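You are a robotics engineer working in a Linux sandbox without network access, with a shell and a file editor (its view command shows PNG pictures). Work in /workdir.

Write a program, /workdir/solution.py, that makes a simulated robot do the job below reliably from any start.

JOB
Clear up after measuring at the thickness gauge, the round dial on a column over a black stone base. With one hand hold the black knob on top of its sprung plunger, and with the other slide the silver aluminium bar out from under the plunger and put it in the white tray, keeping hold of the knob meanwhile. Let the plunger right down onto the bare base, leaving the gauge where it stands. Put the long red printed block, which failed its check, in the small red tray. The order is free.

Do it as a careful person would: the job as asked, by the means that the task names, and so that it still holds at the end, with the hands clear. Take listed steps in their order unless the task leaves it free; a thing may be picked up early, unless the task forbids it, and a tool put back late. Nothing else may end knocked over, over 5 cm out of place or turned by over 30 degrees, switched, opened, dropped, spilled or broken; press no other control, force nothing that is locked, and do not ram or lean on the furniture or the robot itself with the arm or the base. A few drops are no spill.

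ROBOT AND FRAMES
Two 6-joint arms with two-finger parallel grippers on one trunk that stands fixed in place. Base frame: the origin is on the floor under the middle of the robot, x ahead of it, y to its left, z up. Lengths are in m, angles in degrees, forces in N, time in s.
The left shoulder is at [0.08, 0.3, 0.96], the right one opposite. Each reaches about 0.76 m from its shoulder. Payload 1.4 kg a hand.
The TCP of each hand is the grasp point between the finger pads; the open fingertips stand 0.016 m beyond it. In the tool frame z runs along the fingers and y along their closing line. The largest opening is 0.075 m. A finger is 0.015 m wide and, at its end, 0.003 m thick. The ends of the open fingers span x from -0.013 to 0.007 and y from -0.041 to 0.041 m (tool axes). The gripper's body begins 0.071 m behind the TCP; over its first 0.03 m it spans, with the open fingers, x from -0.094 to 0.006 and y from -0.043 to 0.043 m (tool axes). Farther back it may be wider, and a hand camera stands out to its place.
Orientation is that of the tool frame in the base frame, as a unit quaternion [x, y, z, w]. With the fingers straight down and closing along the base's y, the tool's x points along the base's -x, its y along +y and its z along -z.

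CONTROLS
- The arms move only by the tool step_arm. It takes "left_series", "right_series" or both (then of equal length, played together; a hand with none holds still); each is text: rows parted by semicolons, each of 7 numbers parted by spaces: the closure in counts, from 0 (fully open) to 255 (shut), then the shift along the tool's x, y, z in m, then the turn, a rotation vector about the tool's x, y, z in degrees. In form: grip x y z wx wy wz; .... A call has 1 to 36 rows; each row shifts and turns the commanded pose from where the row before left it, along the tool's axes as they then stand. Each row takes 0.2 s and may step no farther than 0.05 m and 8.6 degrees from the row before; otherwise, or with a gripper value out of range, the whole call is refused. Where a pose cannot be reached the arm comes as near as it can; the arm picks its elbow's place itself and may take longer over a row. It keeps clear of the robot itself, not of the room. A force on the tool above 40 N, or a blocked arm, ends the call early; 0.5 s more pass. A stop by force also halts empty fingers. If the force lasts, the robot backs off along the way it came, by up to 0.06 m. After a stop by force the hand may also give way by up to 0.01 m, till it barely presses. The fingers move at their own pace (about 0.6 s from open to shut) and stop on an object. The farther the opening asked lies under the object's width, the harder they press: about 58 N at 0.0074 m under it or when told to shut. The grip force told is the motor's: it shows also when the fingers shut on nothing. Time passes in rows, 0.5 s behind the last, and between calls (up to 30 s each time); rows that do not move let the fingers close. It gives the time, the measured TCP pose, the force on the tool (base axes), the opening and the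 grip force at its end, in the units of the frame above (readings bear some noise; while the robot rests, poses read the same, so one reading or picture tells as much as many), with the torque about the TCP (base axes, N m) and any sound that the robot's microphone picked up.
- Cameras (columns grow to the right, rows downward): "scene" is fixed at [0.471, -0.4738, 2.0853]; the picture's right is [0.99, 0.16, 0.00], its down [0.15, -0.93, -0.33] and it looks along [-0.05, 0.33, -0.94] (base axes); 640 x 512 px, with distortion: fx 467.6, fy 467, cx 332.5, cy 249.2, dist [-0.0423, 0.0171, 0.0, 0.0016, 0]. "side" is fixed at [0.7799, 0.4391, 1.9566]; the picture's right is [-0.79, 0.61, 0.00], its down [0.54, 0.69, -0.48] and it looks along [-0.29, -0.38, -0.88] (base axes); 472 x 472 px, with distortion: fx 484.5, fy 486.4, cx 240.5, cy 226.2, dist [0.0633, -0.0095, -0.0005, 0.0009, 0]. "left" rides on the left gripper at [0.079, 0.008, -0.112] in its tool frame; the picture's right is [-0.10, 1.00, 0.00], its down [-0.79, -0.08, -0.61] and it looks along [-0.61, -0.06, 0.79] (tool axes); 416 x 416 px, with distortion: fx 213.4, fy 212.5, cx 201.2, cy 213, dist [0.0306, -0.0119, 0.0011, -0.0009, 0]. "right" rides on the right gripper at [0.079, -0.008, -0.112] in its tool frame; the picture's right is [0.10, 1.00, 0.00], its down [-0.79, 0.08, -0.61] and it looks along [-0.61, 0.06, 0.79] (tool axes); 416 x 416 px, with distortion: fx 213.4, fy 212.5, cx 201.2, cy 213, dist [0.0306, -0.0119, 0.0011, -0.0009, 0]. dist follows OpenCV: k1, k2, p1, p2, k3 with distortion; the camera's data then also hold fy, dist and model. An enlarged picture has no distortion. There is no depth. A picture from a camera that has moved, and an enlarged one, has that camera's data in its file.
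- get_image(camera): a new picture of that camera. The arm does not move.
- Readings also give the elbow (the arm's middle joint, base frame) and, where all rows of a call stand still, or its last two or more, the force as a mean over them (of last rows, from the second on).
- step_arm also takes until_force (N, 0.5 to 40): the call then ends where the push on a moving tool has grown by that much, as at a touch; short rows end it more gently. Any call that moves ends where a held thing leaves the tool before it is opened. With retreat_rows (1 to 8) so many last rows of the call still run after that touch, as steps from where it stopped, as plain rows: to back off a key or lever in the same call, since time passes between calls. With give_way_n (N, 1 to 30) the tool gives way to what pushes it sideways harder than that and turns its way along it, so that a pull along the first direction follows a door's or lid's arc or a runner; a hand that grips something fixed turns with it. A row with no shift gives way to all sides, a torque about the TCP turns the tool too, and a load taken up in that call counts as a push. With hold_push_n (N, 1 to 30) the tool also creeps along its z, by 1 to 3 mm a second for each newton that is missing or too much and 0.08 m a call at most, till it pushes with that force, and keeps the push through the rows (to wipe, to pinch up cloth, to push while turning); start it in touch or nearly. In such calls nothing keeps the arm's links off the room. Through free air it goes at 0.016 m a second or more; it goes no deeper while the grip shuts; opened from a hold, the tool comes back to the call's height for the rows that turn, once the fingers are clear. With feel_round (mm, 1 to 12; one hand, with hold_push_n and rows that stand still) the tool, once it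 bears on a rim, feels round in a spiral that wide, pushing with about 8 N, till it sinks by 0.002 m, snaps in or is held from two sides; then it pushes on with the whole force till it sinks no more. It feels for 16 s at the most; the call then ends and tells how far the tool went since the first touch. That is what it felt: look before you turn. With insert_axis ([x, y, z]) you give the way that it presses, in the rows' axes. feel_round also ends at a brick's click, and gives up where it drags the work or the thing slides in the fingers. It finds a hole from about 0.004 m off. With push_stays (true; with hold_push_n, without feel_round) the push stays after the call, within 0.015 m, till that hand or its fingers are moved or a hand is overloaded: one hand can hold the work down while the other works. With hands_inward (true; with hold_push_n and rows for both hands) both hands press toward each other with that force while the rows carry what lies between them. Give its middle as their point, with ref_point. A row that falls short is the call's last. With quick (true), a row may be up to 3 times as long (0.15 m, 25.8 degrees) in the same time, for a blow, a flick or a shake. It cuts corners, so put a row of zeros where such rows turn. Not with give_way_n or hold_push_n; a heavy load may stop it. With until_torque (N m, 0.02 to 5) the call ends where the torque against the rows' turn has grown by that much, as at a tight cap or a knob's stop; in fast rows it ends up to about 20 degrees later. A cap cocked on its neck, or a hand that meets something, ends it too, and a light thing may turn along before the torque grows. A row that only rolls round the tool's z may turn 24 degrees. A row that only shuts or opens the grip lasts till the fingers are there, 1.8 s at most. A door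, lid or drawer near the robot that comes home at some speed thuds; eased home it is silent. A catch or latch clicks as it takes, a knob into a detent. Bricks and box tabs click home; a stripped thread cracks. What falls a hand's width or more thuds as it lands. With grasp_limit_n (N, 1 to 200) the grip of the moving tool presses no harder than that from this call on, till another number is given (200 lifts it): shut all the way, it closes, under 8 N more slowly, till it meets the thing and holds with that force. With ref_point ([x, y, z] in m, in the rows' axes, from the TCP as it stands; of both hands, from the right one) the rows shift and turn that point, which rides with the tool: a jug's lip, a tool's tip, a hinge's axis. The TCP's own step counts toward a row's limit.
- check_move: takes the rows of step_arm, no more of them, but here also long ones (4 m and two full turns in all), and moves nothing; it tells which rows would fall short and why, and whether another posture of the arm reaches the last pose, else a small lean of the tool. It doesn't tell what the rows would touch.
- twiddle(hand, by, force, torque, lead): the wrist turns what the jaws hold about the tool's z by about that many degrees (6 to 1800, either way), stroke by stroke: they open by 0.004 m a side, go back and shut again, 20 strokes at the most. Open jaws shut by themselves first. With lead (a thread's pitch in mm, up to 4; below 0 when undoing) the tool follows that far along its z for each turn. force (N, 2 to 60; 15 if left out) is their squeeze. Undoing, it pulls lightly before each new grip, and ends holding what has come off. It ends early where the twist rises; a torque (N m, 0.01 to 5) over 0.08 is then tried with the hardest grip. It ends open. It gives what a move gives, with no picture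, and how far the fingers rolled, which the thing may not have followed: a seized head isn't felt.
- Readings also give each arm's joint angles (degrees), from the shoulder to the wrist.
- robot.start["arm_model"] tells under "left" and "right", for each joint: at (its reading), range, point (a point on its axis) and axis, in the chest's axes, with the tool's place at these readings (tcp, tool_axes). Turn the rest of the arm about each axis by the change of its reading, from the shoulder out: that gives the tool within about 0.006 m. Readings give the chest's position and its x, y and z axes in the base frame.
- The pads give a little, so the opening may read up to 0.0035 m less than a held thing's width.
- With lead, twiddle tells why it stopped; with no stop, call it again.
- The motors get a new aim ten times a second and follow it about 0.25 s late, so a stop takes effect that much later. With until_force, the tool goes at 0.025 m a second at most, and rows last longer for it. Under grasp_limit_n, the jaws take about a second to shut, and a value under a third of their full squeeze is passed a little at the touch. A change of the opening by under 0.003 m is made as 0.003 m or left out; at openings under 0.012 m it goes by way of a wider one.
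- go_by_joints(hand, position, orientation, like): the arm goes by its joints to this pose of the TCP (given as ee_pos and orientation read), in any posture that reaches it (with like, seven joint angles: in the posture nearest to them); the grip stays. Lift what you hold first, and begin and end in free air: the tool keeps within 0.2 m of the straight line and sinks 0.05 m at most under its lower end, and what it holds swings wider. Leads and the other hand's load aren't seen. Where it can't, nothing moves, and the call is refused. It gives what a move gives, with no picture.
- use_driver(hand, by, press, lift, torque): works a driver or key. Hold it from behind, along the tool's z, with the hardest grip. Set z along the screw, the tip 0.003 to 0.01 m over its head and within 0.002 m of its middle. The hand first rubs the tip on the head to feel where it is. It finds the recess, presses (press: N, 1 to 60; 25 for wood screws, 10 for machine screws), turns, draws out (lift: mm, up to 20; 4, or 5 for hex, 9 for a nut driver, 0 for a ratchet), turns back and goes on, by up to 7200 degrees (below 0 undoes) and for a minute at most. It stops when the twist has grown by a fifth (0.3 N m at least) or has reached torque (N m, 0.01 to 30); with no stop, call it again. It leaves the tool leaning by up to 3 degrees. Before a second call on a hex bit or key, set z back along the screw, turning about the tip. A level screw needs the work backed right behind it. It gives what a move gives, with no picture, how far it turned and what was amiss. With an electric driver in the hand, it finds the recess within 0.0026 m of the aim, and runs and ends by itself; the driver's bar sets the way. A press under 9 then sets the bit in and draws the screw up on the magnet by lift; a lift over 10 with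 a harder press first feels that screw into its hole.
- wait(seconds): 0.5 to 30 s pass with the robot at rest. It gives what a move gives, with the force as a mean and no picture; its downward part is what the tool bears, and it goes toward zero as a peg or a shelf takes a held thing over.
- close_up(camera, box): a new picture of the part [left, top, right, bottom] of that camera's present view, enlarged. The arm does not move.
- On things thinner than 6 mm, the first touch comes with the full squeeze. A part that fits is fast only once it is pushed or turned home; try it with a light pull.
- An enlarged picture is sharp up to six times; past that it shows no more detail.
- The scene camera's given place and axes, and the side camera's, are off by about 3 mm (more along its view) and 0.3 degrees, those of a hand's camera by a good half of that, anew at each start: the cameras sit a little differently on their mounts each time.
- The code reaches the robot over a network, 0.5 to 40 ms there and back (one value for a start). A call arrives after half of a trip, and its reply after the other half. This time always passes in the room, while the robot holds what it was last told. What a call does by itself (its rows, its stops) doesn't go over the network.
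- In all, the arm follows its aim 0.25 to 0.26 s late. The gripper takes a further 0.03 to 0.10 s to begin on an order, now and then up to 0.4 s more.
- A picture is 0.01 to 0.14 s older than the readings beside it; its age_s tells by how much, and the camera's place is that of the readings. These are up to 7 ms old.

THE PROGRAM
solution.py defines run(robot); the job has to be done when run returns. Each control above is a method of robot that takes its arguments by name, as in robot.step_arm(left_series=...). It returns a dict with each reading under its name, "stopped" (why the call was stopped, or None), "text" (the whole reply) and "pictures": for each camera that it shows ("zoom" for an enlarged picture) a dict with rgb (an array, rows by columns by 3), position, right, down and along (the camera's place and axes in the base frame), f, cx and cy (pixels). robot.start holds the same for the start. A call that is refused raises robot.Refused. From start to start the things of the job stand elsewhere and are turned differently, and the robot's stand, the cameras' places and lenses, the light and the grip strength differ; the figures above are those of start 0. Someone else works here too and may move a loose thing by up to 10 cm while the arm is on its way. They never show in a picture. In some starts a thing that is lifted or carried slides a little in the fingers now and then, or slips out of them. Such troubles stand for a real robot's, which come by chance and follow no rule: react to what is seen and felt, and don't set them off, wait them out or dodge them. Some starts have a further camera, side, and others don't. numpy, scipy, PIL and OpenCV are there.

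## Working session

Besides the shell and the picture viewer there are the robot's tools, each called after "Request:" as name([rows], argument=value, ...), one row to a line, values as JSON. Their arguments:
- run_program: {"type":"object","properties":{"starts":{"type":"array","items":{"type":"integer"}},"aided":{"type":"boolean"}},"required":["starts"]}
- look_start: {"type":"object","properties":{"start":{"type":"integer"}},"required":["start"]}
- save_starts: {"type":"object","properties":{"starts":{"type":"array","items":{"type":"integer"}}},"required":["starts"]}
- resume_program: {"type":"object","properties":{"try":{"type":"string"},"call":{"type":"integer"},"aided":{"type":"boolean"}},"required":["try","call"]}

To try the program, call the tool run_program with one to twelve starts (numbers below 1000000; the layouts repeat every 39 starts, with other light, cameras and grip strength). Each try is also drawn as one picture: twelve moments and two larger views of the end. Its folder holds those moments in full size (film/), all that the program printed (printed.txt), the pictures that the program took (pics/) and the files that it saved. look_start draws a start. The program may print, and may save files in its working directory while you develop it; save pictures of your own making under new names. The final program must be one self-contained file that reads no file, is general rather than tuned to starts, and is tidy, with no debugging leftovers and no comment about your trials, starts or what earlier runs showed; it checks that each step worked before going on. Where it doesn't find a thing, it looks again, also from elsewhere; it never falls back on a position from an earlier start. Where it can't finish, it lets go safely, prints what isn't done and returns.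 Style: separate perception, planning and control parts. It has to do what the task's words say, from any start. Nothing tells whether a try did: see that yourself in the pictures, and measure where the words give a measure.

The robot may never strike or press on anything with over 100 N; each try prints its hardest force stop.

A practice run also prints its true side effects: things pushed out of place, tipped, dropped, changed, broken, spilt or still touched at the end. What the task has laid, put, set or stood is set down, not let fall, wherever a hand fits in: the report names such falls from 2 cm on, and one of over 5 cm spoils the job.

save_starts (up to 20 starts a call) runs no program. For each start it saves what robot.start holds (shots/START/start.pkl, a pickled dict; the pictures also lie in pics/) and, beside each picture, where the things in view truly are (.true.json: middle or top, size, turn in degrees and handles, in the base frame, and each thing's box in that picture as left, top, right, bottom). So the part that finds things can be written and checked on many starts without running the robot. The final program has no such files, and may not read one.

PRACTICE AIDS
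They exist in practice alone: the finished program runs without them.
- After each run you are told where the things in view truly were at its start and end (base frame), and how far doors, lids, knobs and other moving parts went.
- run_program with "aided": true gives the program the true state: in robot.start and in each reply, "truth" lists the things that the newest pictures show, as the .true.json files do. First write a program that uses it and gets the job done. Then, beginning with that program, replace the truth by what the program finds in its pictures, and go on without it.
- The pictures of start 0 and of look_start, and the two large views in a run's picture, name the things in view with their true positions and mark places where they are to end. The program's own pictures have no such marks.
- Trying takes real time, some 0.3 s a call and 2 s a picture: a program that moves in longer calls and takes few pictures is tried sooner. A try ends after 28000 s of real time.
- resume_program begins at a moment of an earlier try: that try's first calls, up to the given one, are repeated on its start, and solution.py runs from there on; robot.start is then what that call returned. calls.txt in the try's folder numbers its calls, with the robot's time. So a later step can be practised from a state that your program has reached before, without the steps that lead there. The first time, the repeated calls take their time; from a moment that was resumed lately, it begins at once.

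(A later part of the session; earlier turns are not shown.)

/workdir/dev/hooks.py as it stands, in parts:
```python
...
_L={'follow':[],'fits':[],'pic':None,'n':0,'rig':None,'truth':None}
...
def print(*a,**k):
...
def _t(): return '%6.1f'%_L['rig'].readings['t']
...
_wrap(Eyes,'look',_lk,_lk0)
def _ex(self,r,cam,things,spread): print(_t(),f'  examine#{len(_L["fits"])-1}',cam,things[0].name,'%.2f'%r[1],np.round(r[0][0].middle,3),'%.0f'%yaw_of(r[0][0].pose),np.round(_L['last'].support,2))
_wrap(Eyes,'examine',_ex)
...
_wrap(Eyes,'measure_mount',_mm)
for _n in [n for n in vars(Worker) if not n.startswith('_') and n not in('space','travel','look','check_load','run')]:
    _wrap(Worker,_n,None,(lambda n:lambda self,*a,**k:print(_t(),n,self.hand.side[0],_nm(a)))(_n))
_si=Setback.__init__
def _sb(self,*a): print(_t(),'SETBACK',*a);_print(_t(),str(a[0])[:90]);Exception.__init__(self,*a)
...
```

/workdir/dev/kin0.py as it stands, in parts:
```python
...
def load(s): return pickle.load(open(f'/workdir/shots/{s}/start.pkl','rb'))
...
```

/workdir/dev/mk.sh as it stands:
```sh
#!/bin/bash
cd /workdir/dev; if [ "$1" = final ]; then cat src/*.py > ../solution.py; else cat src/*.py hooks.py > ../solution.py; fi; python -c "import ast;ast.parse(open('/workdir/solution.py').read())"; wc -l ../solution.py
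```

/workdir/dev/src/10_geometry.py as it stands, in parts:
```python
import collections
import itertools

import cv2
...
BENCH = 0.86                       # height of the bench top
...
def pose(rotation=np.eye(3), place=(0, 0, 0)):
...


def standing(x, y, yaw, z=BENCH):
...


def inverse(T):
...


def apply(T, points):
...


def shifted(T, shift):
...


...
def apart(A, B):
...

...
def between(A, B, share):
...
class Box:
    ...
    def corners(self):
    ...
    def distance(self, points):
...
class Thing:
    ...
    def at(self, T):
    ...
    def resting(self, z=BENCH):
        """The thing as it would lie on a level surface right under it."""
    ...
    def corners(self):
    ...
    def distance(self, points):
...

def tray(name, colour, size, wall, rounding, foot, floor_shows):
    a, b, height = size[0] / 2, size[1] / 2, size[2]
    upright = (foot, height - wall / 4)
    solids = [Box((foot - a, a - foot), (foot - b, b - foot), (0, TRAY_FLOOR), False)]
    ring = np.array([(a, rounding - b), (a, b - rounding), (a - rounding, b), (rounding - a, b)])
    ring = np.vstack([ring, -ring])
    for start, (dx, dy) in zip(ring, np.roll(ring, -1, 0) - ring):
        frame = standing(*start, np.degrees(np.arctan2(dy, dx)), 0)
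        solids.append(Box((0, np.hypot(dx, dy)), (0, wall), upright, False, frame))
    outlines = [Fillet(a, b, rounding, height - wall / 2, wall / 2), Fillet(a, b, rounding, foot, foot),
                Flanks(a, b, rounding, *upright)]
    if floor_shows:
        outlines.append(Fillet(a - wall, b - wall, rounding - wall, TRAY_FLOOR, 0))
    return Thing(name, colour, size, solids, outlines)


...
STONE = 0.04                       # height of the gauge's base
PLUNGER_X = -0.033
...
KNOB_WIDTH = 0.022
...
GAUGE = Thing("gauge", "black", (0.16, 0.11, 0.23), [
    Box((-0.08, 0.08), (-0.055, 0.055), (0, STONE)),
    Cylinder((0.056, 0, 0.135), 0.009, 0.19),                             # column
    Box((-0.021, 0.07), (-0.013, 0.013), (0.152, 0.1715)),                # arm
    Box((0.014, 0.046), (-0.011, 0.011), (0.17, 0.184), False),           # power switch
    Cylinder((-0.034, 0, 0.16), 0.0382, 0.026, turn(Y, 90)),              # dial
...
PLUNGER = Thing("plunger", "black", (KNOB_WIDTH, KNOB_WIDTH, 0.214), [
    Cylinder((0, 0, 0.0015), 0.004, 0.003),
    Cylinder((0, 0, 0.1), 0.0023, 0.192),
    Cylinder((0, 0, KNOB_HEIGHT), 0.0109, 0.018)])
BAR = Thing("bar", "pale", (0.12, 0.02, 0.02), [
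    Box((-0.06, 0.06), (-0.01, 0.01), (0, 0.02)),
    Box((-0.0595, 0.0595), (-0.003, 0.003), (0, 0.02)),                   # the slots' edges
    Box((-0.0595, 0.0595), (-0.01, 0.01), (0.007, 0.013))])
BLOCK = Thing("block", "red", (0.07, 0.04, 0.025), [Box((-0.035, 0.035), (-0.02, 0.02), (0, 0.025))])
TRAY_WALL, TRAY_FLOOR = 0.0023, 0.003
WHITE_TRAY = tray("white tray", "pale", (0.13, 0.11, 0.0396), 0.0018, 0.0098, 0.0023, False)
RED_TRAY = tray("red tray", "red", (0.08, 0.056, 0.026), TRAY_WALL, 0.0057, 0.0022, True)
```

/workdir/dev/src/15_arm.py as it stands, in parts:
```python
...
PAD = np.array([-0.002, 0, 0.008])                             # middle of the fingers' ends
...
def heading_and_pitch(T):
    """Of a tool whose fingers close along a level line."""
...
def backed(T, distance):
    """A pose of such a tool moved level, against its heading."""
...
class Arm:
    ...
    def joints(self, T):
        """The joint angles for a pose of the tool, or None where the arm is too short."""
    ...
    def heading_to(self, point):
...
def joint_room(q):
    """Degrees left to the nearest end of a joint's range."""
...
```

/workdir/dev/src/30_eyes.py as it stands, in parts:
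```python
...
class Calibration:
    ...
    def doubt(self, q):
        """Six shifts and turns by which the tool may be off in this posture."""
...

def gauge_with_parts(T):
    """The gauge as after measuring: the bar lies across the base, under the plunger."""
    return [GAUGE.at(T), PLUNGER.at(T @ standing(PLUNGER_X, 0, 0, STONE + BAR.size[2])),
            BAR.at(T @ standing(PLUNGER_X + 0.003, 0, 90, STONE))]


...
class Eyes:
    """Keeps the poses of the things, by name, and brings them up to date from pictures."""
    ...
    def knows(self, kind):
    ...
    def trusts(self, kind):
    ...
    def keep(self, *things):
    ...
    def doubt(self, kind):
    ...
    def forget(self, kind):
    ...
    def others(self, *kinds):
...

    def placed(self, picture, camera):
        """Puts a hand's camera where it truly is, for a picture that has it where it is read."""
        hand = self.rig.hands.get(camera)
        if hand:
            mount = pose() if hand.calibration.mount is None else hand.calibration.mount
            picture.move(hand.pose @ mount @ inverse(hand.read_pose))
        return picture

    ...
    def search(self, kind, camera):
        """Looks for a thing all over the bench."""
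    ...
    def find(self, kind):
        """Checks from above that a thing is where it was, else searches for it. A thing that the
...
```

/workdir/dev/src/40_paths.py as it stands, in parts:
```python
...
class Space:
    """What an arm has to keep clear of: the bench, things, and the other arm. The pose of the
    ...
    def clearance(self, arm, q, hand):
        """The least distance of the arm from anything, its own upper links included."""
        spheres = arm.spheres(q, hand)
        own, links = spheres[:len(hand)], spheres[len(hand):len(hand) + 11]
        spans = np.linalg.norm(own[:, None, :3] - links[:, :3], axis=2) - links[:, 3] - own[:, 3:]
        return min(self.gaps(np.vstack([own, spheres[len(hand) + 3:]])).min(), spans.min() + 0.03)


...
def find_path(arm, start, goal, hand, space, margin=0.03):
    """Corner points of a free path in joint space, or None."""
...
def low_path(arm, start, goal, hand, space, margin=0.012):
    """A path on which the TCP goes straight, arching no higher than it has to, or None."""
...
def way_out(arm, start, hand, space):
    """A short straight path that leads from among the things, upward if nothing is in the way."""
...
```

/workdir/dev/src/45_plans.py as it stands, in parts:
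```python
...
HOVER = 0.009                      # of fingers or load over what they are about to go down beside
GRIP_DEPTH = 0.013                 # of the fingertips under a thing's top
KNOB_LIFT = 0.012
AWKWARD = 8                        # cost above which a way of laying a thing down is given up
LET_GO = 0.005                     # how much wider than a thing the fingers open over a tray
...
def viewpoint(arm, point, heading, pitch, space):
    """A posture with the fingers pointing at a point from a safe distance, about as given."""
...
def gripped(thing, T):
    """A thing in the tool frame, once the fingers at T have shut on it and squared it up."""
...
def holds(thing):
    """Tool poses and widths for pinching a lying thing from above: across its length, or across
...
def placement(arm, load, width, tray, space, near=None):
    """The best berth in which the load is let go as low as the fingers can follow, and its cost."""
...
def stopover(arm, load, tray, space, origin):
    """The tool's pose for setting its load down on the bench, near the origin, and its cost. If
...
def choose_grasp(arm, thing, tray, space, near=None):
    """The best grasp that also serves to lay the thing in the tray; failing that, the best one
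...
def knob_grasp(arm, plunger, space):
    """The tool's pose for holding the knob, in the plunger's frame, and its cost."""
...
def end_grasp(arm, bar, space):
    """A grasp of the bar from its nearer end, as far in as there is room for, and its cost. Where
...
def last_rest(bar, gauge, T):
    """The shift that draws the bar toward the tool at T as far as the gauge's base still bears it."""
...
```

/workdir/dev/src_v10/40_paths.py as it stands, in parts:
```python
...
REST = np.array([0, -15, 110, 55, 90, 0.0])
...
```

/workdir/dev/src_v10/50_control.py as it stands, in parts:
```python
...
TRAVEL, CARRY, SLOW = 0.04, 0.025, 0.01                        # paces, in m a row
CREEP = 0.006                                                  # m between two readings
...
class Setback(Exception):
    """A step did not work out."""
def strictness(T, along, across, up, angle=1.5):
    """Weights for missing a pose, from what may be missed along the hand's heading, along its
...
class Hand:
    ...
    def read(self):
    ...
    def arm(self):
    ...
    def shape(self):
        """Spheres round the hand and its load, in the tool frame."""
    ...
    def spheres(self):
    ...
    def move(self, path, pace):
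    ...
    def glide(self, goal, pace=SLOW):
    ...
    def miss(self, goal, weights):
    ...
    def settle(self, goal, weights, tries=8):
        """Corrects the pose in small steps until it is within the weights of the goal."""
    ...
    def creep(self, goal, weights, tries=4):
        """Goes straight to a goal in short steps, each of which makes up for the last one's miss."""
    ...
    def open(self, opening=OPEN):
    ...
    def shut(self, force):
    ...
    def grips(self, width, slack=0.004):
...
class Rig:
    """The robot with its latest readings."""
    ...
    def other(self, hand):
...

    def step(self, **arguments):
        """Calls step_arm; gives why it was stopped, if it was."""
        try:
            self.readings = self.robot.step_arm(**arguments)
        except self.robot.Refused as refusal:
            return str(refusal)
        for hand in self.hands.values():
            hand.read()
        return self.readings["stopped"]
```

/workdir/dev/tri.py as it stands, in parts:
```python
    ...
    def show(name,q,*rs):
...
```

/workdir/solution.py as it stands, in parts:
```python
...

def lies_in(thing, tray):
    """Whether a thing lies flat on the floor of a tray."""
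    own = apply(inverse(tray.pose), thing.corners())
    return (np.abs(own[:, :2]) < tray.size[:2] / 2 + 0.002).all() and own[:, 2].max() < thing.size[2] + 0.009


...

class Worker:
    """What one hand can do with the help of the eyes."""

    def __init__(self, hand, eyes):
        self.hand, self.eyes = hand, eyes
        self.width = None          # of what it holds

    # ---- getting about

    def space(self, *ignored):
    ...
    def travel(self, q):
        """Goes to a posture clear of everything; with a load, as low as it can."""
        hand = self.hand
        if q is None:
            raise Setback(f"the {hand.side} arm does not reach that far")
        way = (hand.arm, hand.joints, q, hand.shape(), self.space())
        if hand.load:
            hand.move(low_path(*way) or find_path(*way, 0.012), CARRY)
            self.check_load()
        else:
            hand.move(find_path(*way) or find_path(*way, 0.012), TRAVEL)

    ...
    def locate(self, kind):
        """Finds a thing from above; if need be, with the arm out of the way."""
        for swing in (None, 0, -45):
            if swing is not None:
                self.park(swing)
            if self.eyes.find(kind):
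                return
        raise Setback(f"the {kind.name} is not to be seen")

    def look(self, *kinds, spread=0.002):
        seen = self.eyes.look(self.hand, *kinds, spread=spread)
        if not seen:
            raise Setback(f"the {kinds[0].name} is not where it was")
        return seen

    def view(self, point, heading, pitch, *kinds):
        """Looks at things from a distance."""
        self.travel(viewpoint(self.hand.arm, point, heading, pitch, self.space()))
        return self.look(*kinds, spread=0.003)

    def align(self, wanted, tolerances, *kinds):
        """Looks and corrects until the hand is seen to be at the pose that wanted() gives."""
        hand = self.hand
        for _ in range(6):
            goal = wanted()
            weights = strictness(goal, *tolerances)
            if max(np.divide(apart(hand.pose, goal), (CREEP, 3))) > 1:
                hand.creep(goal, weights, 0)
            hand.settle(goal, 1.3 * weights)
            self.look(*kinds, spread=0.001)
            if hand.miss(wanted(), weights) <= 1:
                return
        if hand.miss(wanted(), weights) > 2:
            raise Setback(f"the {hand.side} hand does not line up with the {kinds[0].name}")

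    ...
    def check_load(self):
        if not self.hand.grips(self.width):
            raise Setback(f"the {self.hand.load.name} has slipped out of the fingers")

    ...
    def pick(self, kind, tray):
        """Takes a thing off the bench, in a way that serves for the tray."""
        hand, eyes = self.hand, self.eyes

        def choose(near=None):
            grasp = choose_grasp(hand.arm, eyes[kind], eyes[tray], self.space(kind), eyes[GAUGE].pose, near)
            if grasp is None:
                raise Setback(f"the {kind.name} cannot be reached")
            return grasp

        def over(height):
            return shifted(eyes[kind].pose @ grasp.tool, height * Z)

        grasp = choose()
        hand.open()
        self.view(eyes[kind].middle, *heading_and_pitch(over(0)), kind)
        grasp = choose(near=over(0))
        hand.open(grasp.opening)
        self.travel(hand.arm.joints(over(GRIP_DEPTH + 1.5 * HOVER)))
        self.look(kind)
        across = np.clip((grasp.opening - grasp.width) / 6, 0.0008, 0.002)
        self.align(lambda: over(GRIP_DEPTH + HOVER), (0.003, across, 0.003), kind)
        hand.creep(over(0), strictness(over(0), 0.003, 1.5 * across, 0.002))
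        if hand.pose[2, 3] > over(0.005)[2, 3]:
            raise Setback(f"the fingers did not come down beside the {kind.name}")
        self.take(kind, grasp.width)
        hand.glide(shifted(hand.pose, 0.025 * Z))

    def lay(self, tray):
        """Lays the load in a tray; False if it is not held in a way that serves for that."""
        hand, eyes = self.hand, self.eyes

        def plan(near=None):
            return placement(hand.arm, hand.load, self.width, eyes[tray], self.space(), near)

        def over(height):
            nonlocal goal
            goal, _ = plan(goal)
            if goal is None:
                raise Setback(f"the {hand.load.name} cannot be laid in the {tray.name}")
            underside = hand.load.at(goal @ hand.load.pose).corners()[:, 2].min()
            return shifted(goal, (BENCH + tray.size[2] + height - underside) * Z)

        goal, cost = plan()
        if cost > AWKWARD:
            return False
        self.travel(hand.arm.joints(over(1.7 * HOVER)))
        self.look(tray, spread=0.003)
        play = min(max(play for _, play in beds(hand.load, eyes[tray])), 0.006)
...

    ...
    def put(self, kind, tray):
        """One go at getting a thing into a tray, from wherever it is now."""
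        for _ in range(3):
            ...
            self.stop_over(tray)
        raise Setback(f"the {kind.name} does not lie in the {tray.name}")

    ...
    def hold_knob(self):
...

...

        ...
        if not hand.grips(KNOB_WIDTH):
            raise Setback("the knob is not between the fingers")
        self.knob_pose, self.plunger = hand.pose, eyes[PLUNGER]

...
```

```bash
cd /workdir/dev; cat > src/60_job.py <<'E'
# ======================================================================================
# Control: the skills
# ======================================================================================

FIRM_GRIP, KNOB_GRIP = 40, 20      # N


def lies_in(thing, tray):
    """Whether a thing lies flat on the floor of a tray."""
    own = apply(inverse(tray.pose), thing.corners())
    return (np.abs(own[:, :2]) < tray.size[:2] / 2 + 0.002).all() and own[:, 2].max() < thing.size[2] + 0.01


def is_over(thing, other):
    """Whether the middle of a thing is over the footprint of another."""
    return (np.abs(apply(inverse(other.pose), thing.middle)[:2]) < other.size[:2] / 2).all()


class Worker:
    """What one hand can do with the help of the eyes."""

    def __init__(self, hand, eyes):
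        self.hand, self.eyes = hand, eyes
        self.width = None          # of what it holds
        self.knob = None           # while it holds the knob: its pose with the plunger right down

    # ---- getting about

    def space(self, *ignored):
        return Space(self.eyes.others(*ignored), self.eyes.bench, self.eyes.rig.other(self.hand).spheres())

    def travel(self, q):
        """Goes to a posture clear of everything; with a load, as low as it can."""
        hand = self.hand
        if joint_room(q) < 0:
            raise Setback(f"the {hand.side} arm does not reach that far")
        way = (hand.arm, hand.joints, q, hand.shape(), self.space())
        if hand.load:
            hand.move(low_path(*way) or find_path(*way, 0.012), CARRY)
            self.check_load()
        else:
            hand.move(find_path(*way) or find_path(*way, 0.012), TRAVEL)

    def withdraw(self):
        hand, space = self.hand, self.space()
        if space.clearance(hand.arm, hand.joints, hand.shape()) < (0.008 if hand.load else 0.02):
            hand.move(way_out(hand.arm, hand.joints, hand.shape(), space), SLOW)

    def park(self, swing=0):
        self.withdraw()
        self.travel(REST + (swing, 0, 0, 0, 0, 0))

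    # ---- looking

    def locate(self, kind):
        """Finds a thing from above; if need be a little later, with the arm out of the way, or
        with the hand's own camera."""
        if self.eyes.find(kind):
            return
        self.eyes.rig.wait(1.5)
        if self.eyes.find(kind):
            return
        if self.hand.load:
            self.stop_over(None)
        for swing in (0, -40, 25):
            self.park(swing)
            if self.eyes.find(kind) or self.eyes.search(kind, self.hand.side):
                return
        raise Setback(f"the {kind.name} is not to be seen")

    def look(self, *kinds, spread=0.002):
        seen = self.eyes.look(self.hand, *kinds, spread=spread)
        if not seen:
            self.eyes.doubt(kinds[0])
            raise Setback(f"the {kinds[0].name} is not where it was")
        return seen

    def view(self, point, heading, pitch, *kinds, spread=0.003):
        """Looks at things from a distance."""
        self.travel(viewpoint(self.hand.arm, point, heading, pitch, self.space()))
        return self.look(*kinds, spread=spread)

    def align(self, wanted, tolerances, *kinds):
        """Looks and corrects until the hand is seen to be at the pose that wanted() gives."""
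        hand = self.hand
        for _ in range(6):
            goal = wanted()
            weights = strictness(goal, *tolerances)
            if max(np.divide(apart(hand.pose, goal), (CREEP, 3))) > 1:
                hand.creep(goal, weights, 0)
            hand.settle(goal, 1.3 * weights)
            self.look(*kinds, spread=0.001)
            if hand.miss(wanted(), weights) <= 1:
                return
        if hand.miss(wanted(), weights) > 2:
            raise Setback(f"the {hand.side} hand does not line up with the {kinds[0].name}")

    def descend(self, stops, tolerances):
        """Creeps down through some poses, and gives up at the first that it stays above."""
        hand = self.hand
        for goal in stops:
            hand.creep(goal, strictness(goal, *tolerances, 0.003), 2)
            if hand.pose[2, 3] > goal[2, 3] + 0.005:
                hand.glide(shifted(hand.pose, HOVER * Z))
                raise Setback(f"something is in the way of the {hand.side} hand")

    # ---- picking and placing

    def take(self, kind, width):
        hand = self.hand
        hand.shut(FIRM_GRIP)
        if not hand.grips(width):
            raise Setback(f"the {kind.name} is not squarely between the fingers")
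        hand.load, self.width = gripped(self.eyes[kind], hand.pose), width
        self.eyes.forget(kind)

    def check_load(self):
        if not self.hand.grips(self.width):
            raise Setback(f"the {self.hand.load.name} has slipped out of the fingers")

    def fallen(self):
        """The load as it comes to lie if it leaves the fingers now."""
        held, levels = self.hand.held, ((GAUGE, STONE), (WHITE_TRAY, TRAY_FLOOR), (RED_TRAY, TRAY_FLOOR))
        under = [level for kind, level in levels if self.eyes.knows(kind) and is_over(held, self.eyes[kind])]
        return held.resting(BENCH + max(under, default=0))

    def let_go(self, room):
        self.check_load()
        self.eyes.keep(self.fallen())
        self.hand.open(self.width + room)

    def pick(self, kind, tray):
        """Takes a thing off the bench, in a way that serves for the tray."""
        hand, eyes = self.hand, self.eyes

        def choose(near=None):
            grasp = choose_grasp(hand.arm, eyes[kind], eyes[tray], self.space(kind), near)
            if grasp is None:
                raise Setback(f"the {kind.name} or the {tray.name} is out of reach")
            return grasp

        def over(height):
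            return shifted(eyes[kind].pose @ grasp.tool, height * Z)

        grasp = choose()
        hand.open()
        self.view(eyes[kind].middle, *heading_and_pitch(over(0)), kind)
        if not eyes.find(tray):
            raise Setback(f"the {tray.name} is not where it was")
        grasp = choose(near=over(0))
        hand.open(grasp.opening)
        self.travel(hand.arm.joints(over(GRIP_DEPTH + 1.5 * HOVER)))
        self.look(kind)
        across = np.clip((grasp.opening - grasp.width) / 6, 0.0008, 0.002)
        self.align(lambda: over(GRIP_DEPTH + HOVER), (0.003, across, 0.003), kind)
        self.descend([over(GRIP_DEPTH / 2), over(0)], (0.003, 1.5 * across))
        self.take(kind, grasp.width)
        hand.glide(shifted(hand.pose, 0.033 * Z))

    def lay(self, tray):
        """Lays the load in a tray; False if it is not held in a way that serves for that."""
        hand, eyes = self.hand, self.eyes

        def plan(near=None):
            berth, cost = placement(hand.arm, hand.load, self.width, eyes[tray], self.space(), near)
            return berth if cost < (AWKWARD if near is None else 2 * AWKWARD) else None

        def tool(load_pose, height=0.0):
            return shifted(eyes[tray].pose @ load_pose @ inverse(hand.load.pose), height * Z)

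        berth = plan()
        if berth:
            self.travel(hand.arm.joints(tool(berth.entry, 1.6 * HOVER)))
            self.look(tray, spread=0.003)
            berth = plan(near=tool(berth.release))
        if berth is None:
            return False
        self.align(lambda: tool(berth.entry, HOVER), (*berth.tolerance, 0.003), tray)
        self.check_load()
        stops = [tool(between(berth.entry, berth.release, share)) for share in (0, 0.5, 1)]
        self.descend(stops, 1.3 * np.array(berth.tolerance))
        self.let_go(LET_GO)
        hand.creep(shifted(hand.pose, 0.012 * Z), strictness(hand.pose, 0.003, 0.002, 0.005), 0)
        hand.glide(shifted(hand.pose, (BENCH + tray.size[2] + 0.025 - hand.pose[2, 3]) * Z))
        return True

    def stop_over(self, tray):
        """Sets the load down on the bench; given a tray, so that it can be taken anew for that."""
        hand = self.hand
        T, _ = stopover(hand.arm, hand.load, tray and self.eyes[tray], self.space(), hand.held.middle)
        if T is None:
            raise Setback(f"there is no good place for the {hand.load.name}")
        self.travel(hand.arm.joints(shifted(T, 0.025 * Z)))
        hand.creep(shifted(T, -0.003 * Z), strictness(T, 0.004, 0.004, 0.003), 1)
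        self.let_go(0.02)
        self.withdraw()

    def sees_inside(self, kind, tray):
        """Whether the hand's camera finds a thing lying flat in a tray."""
        for spread in (0.002, 0.005):
            if kind in self.look(tray, kind, spread=spread):
                return lies_in(self.eyes[kind], self.eyes[tray])
        self.eyes.doubt(kind)
        return False

    def put(self, kind, tray):
        """One go at getting a thing into a tray, from wherever it is now."""
        hand, eyes = self.hand, self.eyes
        for _ in range(4):
            self.locate(tray)
            if not hand.load:
                if eyes.knows(kind) and is_over(eyes[kind], eyes[tray]):
                    self.view(eyes[tray].middle, hand.arm.heading_to(eyes[tray].middle), 75, tray)
                    if self.sees_inside(kind, tray):
                        return
                if not (eyes.trusts(kind) and is_over(eyes[kind], eyes[tray])):
                    self.locate(kind)
                self.pick(kind, tray)
            if not self.lay(tray):
                self.stop_over(tray)
            elif self.sees_inside(kind, tray):
                return
        raise Setback(f"the {kind.name} does not lie in the {tray.name}")

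    # ---- the knob

    def hold_knob(self):
        hand, eyes = self.hand, self.eyes

        def knob(back=0.0):
            T = eyes[PLUNGER].pose @ grip
            return shifted(T, -back * T[:3, 2])

        grip, _ = knob_grasp(hand.arm, eyes[PLUNGER], self.space(PLUNGER))
        if grip is None:
            raise Setback("the knob is out of reach")
        hand.open()
        self.withdraw()
        self.view(eyes[GAUGE].middle + 0.02 * Z, heading_and_pitch(knob())[0], 42, *eyes.gauge_parts())
        self.travel(hand.arm.joints(knob(0.045)))
        self.look(GAUGE, PLUNGER)
        hand.glide(knob())
        self.look(GAUGE, PLUNGER)
        self.align(knob, (0.003, 0.001, 0.002), GAUGE, PLUNGER)
        hand.shut(KNOB_GRIP)
        if not hand.grips(KNOB_WIDTH):
            raise Setback("the knob is not between the fingers")
        self.knob = shifted(hand.pose, (BENCH + STONE - eyes[PLUNGER].pose[2, 3]) * Z)

    def move_plunger(self, height):
        """Moves the plunger's foot toward a height over the base; gives the height that it got to."""
        hand, goal = self.hand, shifted(self.knob, height * Z)
        self.check_knob()
        hand.creep(goal, strictness(goal, 0.002, 0.0015, 0.002), 3)
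        self.check_knob()
        reached = hand.pose[2, 3] - self.knob[2, 3]
        self.eyes.keep(plunger_on(self.eyes[GAUGE].pose, reached))
        return reached

    def check_knob(self):
        if not self.hand.grips(KNOB_WIDTH):
            raise Setback("the knob has slipped out of the fingers")

    def plunger_rest(self):
        """The height over the base of what lies under the plunger."""
        under = apply(self.eyes[GAUGE].pose, [(PLUNGER_X, 0, STONE + 0.01)])
        return BAR.size[2] if self.eyes.knows(BAR) and self.eyes[BAR].distance(under)[0] < 0.003 else 0.0

    def lower_plunger(self):
        """Lowers the plunger until it bears on what is under it, lets go, and gives the height
        that it is then seen at."""
        hand, rest = self.hand, self.plunger_rest()
        for beyond in (0.005, 0.01):
            if self.move_plunger(rest - beyond) > rest - beyond + 0.0025:
                break
        self.leave_knob()
        self.look(GAUGE, PLUNGER, spread=0.003)
        return self.eyes[PLUNGER].pose[2, 3] - BENCH - STONE

    def leave_knob(self):
        self.hand.open()
        self.knob = None
        self.eyes.keep(plunger_on(self.eyes[GAUGE].pose, self.plunger_rest()))
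        self.hand.glide(shifted(self.hand.pose, -0.05 * self.hand.pose[:3, 2]))

    # ---- the bar on the gauge

    def choose_end(self):
        grasp, _ = end_grasp(self.hand.arm, self.eyes[BAR], self.space(BAR))
        if grasp is None:
            raise Setback("the bar is out of reach")
        return grasp

    def reach_for_bar(self):
        """Brings the open fingers round the end of the bar."""
        hand, eyes = self.hand, self.eyes
        T = eyes[BAR].pose @ self.choose_end().tool
        hand.open()
        if BAR not in self.view(T[:3, 3], *heading_and_pitch(T), GAUGE, BAR, PLUNGER) and not eyes.trusts(BAR):
            eyes.forget(BAR)
            raise Setback("the bar is not on the gauge")
        grasp = self.choose_end()
        hand.open(grasp.opening)
        self.travel(hand.arm.joints(shifted(backed(eyes[BAR].pose @ grasp.tool, 0.035), 0.008 * Z)))
        self.close_in(grasp)

    def close_in(self, grasp):
        self.look(GAUGE, BAR, PLUNGER)
        self.align(lambda: self.eyes[BAR].pose @ grasp.tool, (0.002, 0.0015, 0.002), GAUGE, BAR, PLUNGER)

    def slide_bar_out(self):
        """Draws the bar as far as the base bears it, takes it anew nearer to its middle and draws
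        it clear of the plunger."""
        hand, eyes = self.hand, self.eyes
        self.take(BAR, BAR.size[1])
        shift = last_rest(hand.held, eyes[GAUGE], hand.pose)
        if np.linalg.norm(shift) > 0.012:
            hand.creep(shifted(hand.pose, shift + 0.002 * Z), strictness(hand.pose, 0.003, 0.002, 0.002), 2)
            self.let_go(0.02)
            self.close_in(self.choose_end())
            self.take(BAR, BAR.size[1])
        start = hand.pose
        behind = (hand.held.corners() - eyes[PLUNGER].middle) @ np.cross(start[:3, 1], Z)
        way = max(behind.max(), 0) + 0.016
        hand.creep(shifted(backed(start, way), 0.004 * Z), strictness(start, 0.003, 0.002, 0.002), 0)
        hand.glide(shifted(backed(start, way + 0.024), 0.016 * Z))

    # ---- after a setback

    def recover(self):
        """Opens fingers that have lost what they held, and gets clear of things."""
        hand = self.hand
        if self.knob is not None:
            if not hand.grips(KNOB_WIDTH):
                self.leave_knob()
            return
        if hand.closure == 255 and not (hand.load and hand.grips(self.width)):
            if hand.load:
                self.eyes.keep(self.fallen())
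                self.eyes.doubt(hand.load)
            hand.open(hand.opening + 0.025)
        self.withdraw()

    def stand_down(self):
        """Gently gives up whatever the hand still holds."""
        if self.knob is not None:
            self.lower_plunger()
        elif self.hand.load:
            self.stop_over(None)


# ======================================================================================
# The job
# ======================================================================================

class Job:
    def __init__(self, robot):
        self.rig = Rig(robot)
        self.eyes = Eyes(self.rig)
        self.workers = [Worker(hand, self.eyes) for hand in self.rig.hands.values()]

    def persist(self, step, *arguments, tries=5):
        """Carries out a step, anew after each setback. Gives the last setback if all tries fail."""
        for _ in range(tries):
            try:
                step(*arguments)
                return None
            except Setback as setback:
                reason = setback
            for worker in self.workers:
                with contextlib.suppress(Setback):
                    worker.recover()
        return reason

    def nearest(self, *kinds):
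        """The worker that has the shortest reach to all of these things."""
        places = [self.eyes[kind].middle for kind in kinds if self.eyes.knows(kind)]
        return min(self.workers, key=lambda worker: max(
            (np.linalg.norm(place - worker.hand.arm.root) for place in places), default=0))

    def survey(self):
        """Draws the arms back and finds the gauge, and with it the bench; notes the other things."""
        for hand in self.rig.hands.values():
            hand.move([hand.joints, REST + (hand.joints[0], 0, 0, 0, 0, 0)], TRAVEL)
        self.workers[-1].locate(GAUGE)
        self.eyes.bench = self.eyes[GAUGE].pose @ pose(place=-GAUGE.size[0] / 2 * X)
        for kind in (RED_TRAY, BLOCK, WHITE_TRAY):
            self.eyes.find(kind)

    def clear_block(self):
        busy = [worker for worker in self.workers if worker.hand.load]
        (busy[0] if busy else self.nearest(BLOCK, RED_TRAY)).put(BLOCK, RED_TRAY)

    def cast(self):
        """Who holds the knob, and who takes the bar."""
        def cost(pair):
            holder, puller = pair
            return (knob_grasp(holder.hand.arm, self.eyes[PLUNGER], holder.space(PLUNGER))[1]
                    + end_grasp(puller.hand.arm, self.eyes[BAR], puller.space(BAR))[1])

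        least, pair = min(((cost(pair), pair) for pair in itertools.permutations(self.workers)), key=lambda item: item[0])
        if least == np.inf:
            raise Setback("the hands cannot reach both the knob and the bar")
        return pair

    def clear_gauge(self, holder, puller):
        """One go at getting the bar into its tray while the knob is held."""
        eyes = self.eyes
        if holder.knob is None:
            if holder.plunger_rest():
                holder.locate(GAUGE)
            puller.locate(WHITE_TRAY)
            holder.hold_knob()
        if eyes.knows(BAR) and is_over(eyes[BAR], eyes[GAUGE]):
            puller.reach_for_bar()
            if holder.move_plunger(BAR.size[2] + KNOB_LIFT) < BAR.size[2] + KNOB_LIFT / 2:
                raise Setback("the plunger does not come up")
            puller.slide_bar_out()
        puller.put(BAR, WHITE_TRAY)

    def finish_gauge(self, holder):
        if holder.knob is None:
            holder.hold_knob()
        if holder.lower_plunger() > 0.005:
            raise Setback("the plunger is not down on the base")

    def report(self, what, setback):
        if setback:
            print(f"Not done: {what}, because {setback}.")
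        return not setback

    def release_all(self):
        for worker in sorted(self.workers, key=lambda worker: worker.knob is not None):
            self.report(f"freeing the {worker.hand.side} hand", self.persist(worker.stand_down))

    def work(self):
        if not self.report("anything", self.persist(self.survey, tries=2)):
            return
        self.report("putting the block in the red tray", self.persist(self.clear_block, tries=7))
        self.release_all()
        try:
            holder, puller = self.cast()
        except Setback as setback:
            self.report("clearing the gauge", setback)
            return
        if self.report("putting the bar in the white tray", self.persist(self.clear_gauge, holder, puller, tries=7)):
            self.persist(puller.park)
            self.report("lowering the plunger", self.persist(self.finish_gauge, holder, tries=2))

    def run(self):
        try:
            self.work()
        finally:
            self.release_all()
            for worker in self.workers:
                self.report(f"drawing back the {worker.hand.side} arm", self.persist(worker.park))


def run(robot):
    Job(robot).run()
E
python - <<'E'
def sub(f,a,b):
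    s=open(f).read();assert s.count(a)==1,(f,a,s.count(a));open(f,'w').write(s.replace(a,b))
sub('src/10_geometry.py','import collections\n','import collections\nimport contextlib\n')
e='src/30_eyes.py'
sub(e,'''def gauge_with_parts(T):
    """The gauge as after measuring: the bar lies across the base, under the plunger."""
    return [GAUGE.at(T), PLUNGER.at(T @ standing(PLUNGER_X, 0, 0, STONE + BAR.size[2])),
            BAR.at(T @ standing(PLUNGER_X + 0.003, 0, 90, STONE))]
''','''def plunger_on(T, height):
    """The plunger of a gauge, with its foot at a height over the base."""
    return PLUNGER.at(T @ standing(PLUNGER_X, 0, 0, STONE + height))


def gauge_with_parts(T):
    """The gauge as after measuring: the bar lies across the base, under the plunger."""
    return [GAUGE.at(T), plunger_on(T, BAR.size[2]), BAR.at(T @ standing(PLUNGER_X + 0.003, 0, 90, STONE))]
''')
sub(e,'''    def placed(self, picture''','''    def gauge_parts(self):
        return [GAUGE, PLUNGER] + [BAR] * (self.knows(BAR) and is_over(self[BAR], self[GAUGE]))

    def placed(self, picture''')
j='src/60_job.py'
s=open(j).read();i=s.index('def lies_in');k=s.index('class Worker');helpers=s[i:k];open(j,'w').write(s[:i]+s[k:])
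sub('src/10_geometry.py','def tray(name',helpers+'def tray(name')
sub('src/10_geometry.py',"return (np.abs(apply(inverse(other.pose), thing.middle)[:2]) < other.size[:2] / 2).all()","return bool((np.abs(apply(inverse(other.pose), thing.middle)[:2]) < other.size[:2] / 2).all())")
sub('src/50_control.py','''    def step(self, **arguments):
        """Calls step_arm; gives why it was stopped, if it was."""
        try:
            self.readings = self.robot.step_arm(**arguments)
        except self.robot.Refused as refusal:
            return str(refusal)
        for hand in self.hands.values():
            hand.read()
        return self.readings["stopped"]
''','''    def note(self, readings):
        self.readings = readings
        for hand in self.hands.values():
            hand.read()

    def wait(self, seconds):
        self.note(self.robot.wait(seconds=seconds))

    def step(self, **arguments):
        """Calls step_arm; gives why it was stopped, if it was."""
        try:
            self.note(self.robot.step_arm(**arguments))
        except self.robot.Refused as refusal:
            return str(refusal)
        return self.readings["stopped"]
''')
h='hooks.py'
sub(h,"def _ex(self,r,cam,things,spread): print(_t(),f'  examine#{len(_L[\"fits\"])-1}',cam,things[0].name,","def _ex(self,r,cam,g): print(_t(),f'  examine#{len(_L[\"fits\"])-1}',cam,g.name,")
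sub(h,"not in('space','travel','look','check_load','run')","not in('space','travel','look','check_load','run','fallen','check_knob','plunger_rest','withdraw','choose_end')")
sub(h,"_si=Setback.__init__","""_rp=Job.report
def _rep(self,what,sb):
    if sb: _print('NOT DONE',what,sb)
    return _rp(self,what,sb)
Job.report=_rep
def _wf(name,show):
    old=globals()[name]
    def new(*a,**k):
        r=old(*a,**k)
        if r is not None and (type(r) is not tuple or r[0] is not None): print(_t(),'   plan',name,show(r))
        return r
    globals()[name]=new
_g=lambda g:'w%.0f o%.0f hp%s x%.0f'%(g.width*1e3,g.opening*1e3,np.round(heading_and_pitch(g.tool)),1e3*apply(g.tool,PAD)[0])
_wf('choose_grasp',_g);_wf('end_grasp',lambda r:_g(r[0])+' c%.1f'%r[1])
_si=Setback.__init__""")
E
./mk.sh; grep -n "tail" /dev/null; tail -c 300 src/50_control.py
```

```text
2077 ../solution.py
seconds))

    def step(self, **arguments):
        """Calls step_arm; gives why it was stopped, if it was."""
        try:
            self.note(self.robot.step_arm(**arguments))
        except self.robot.Refused as refusal:
            return str(refusal)
        return self.readings["stopped"]
```

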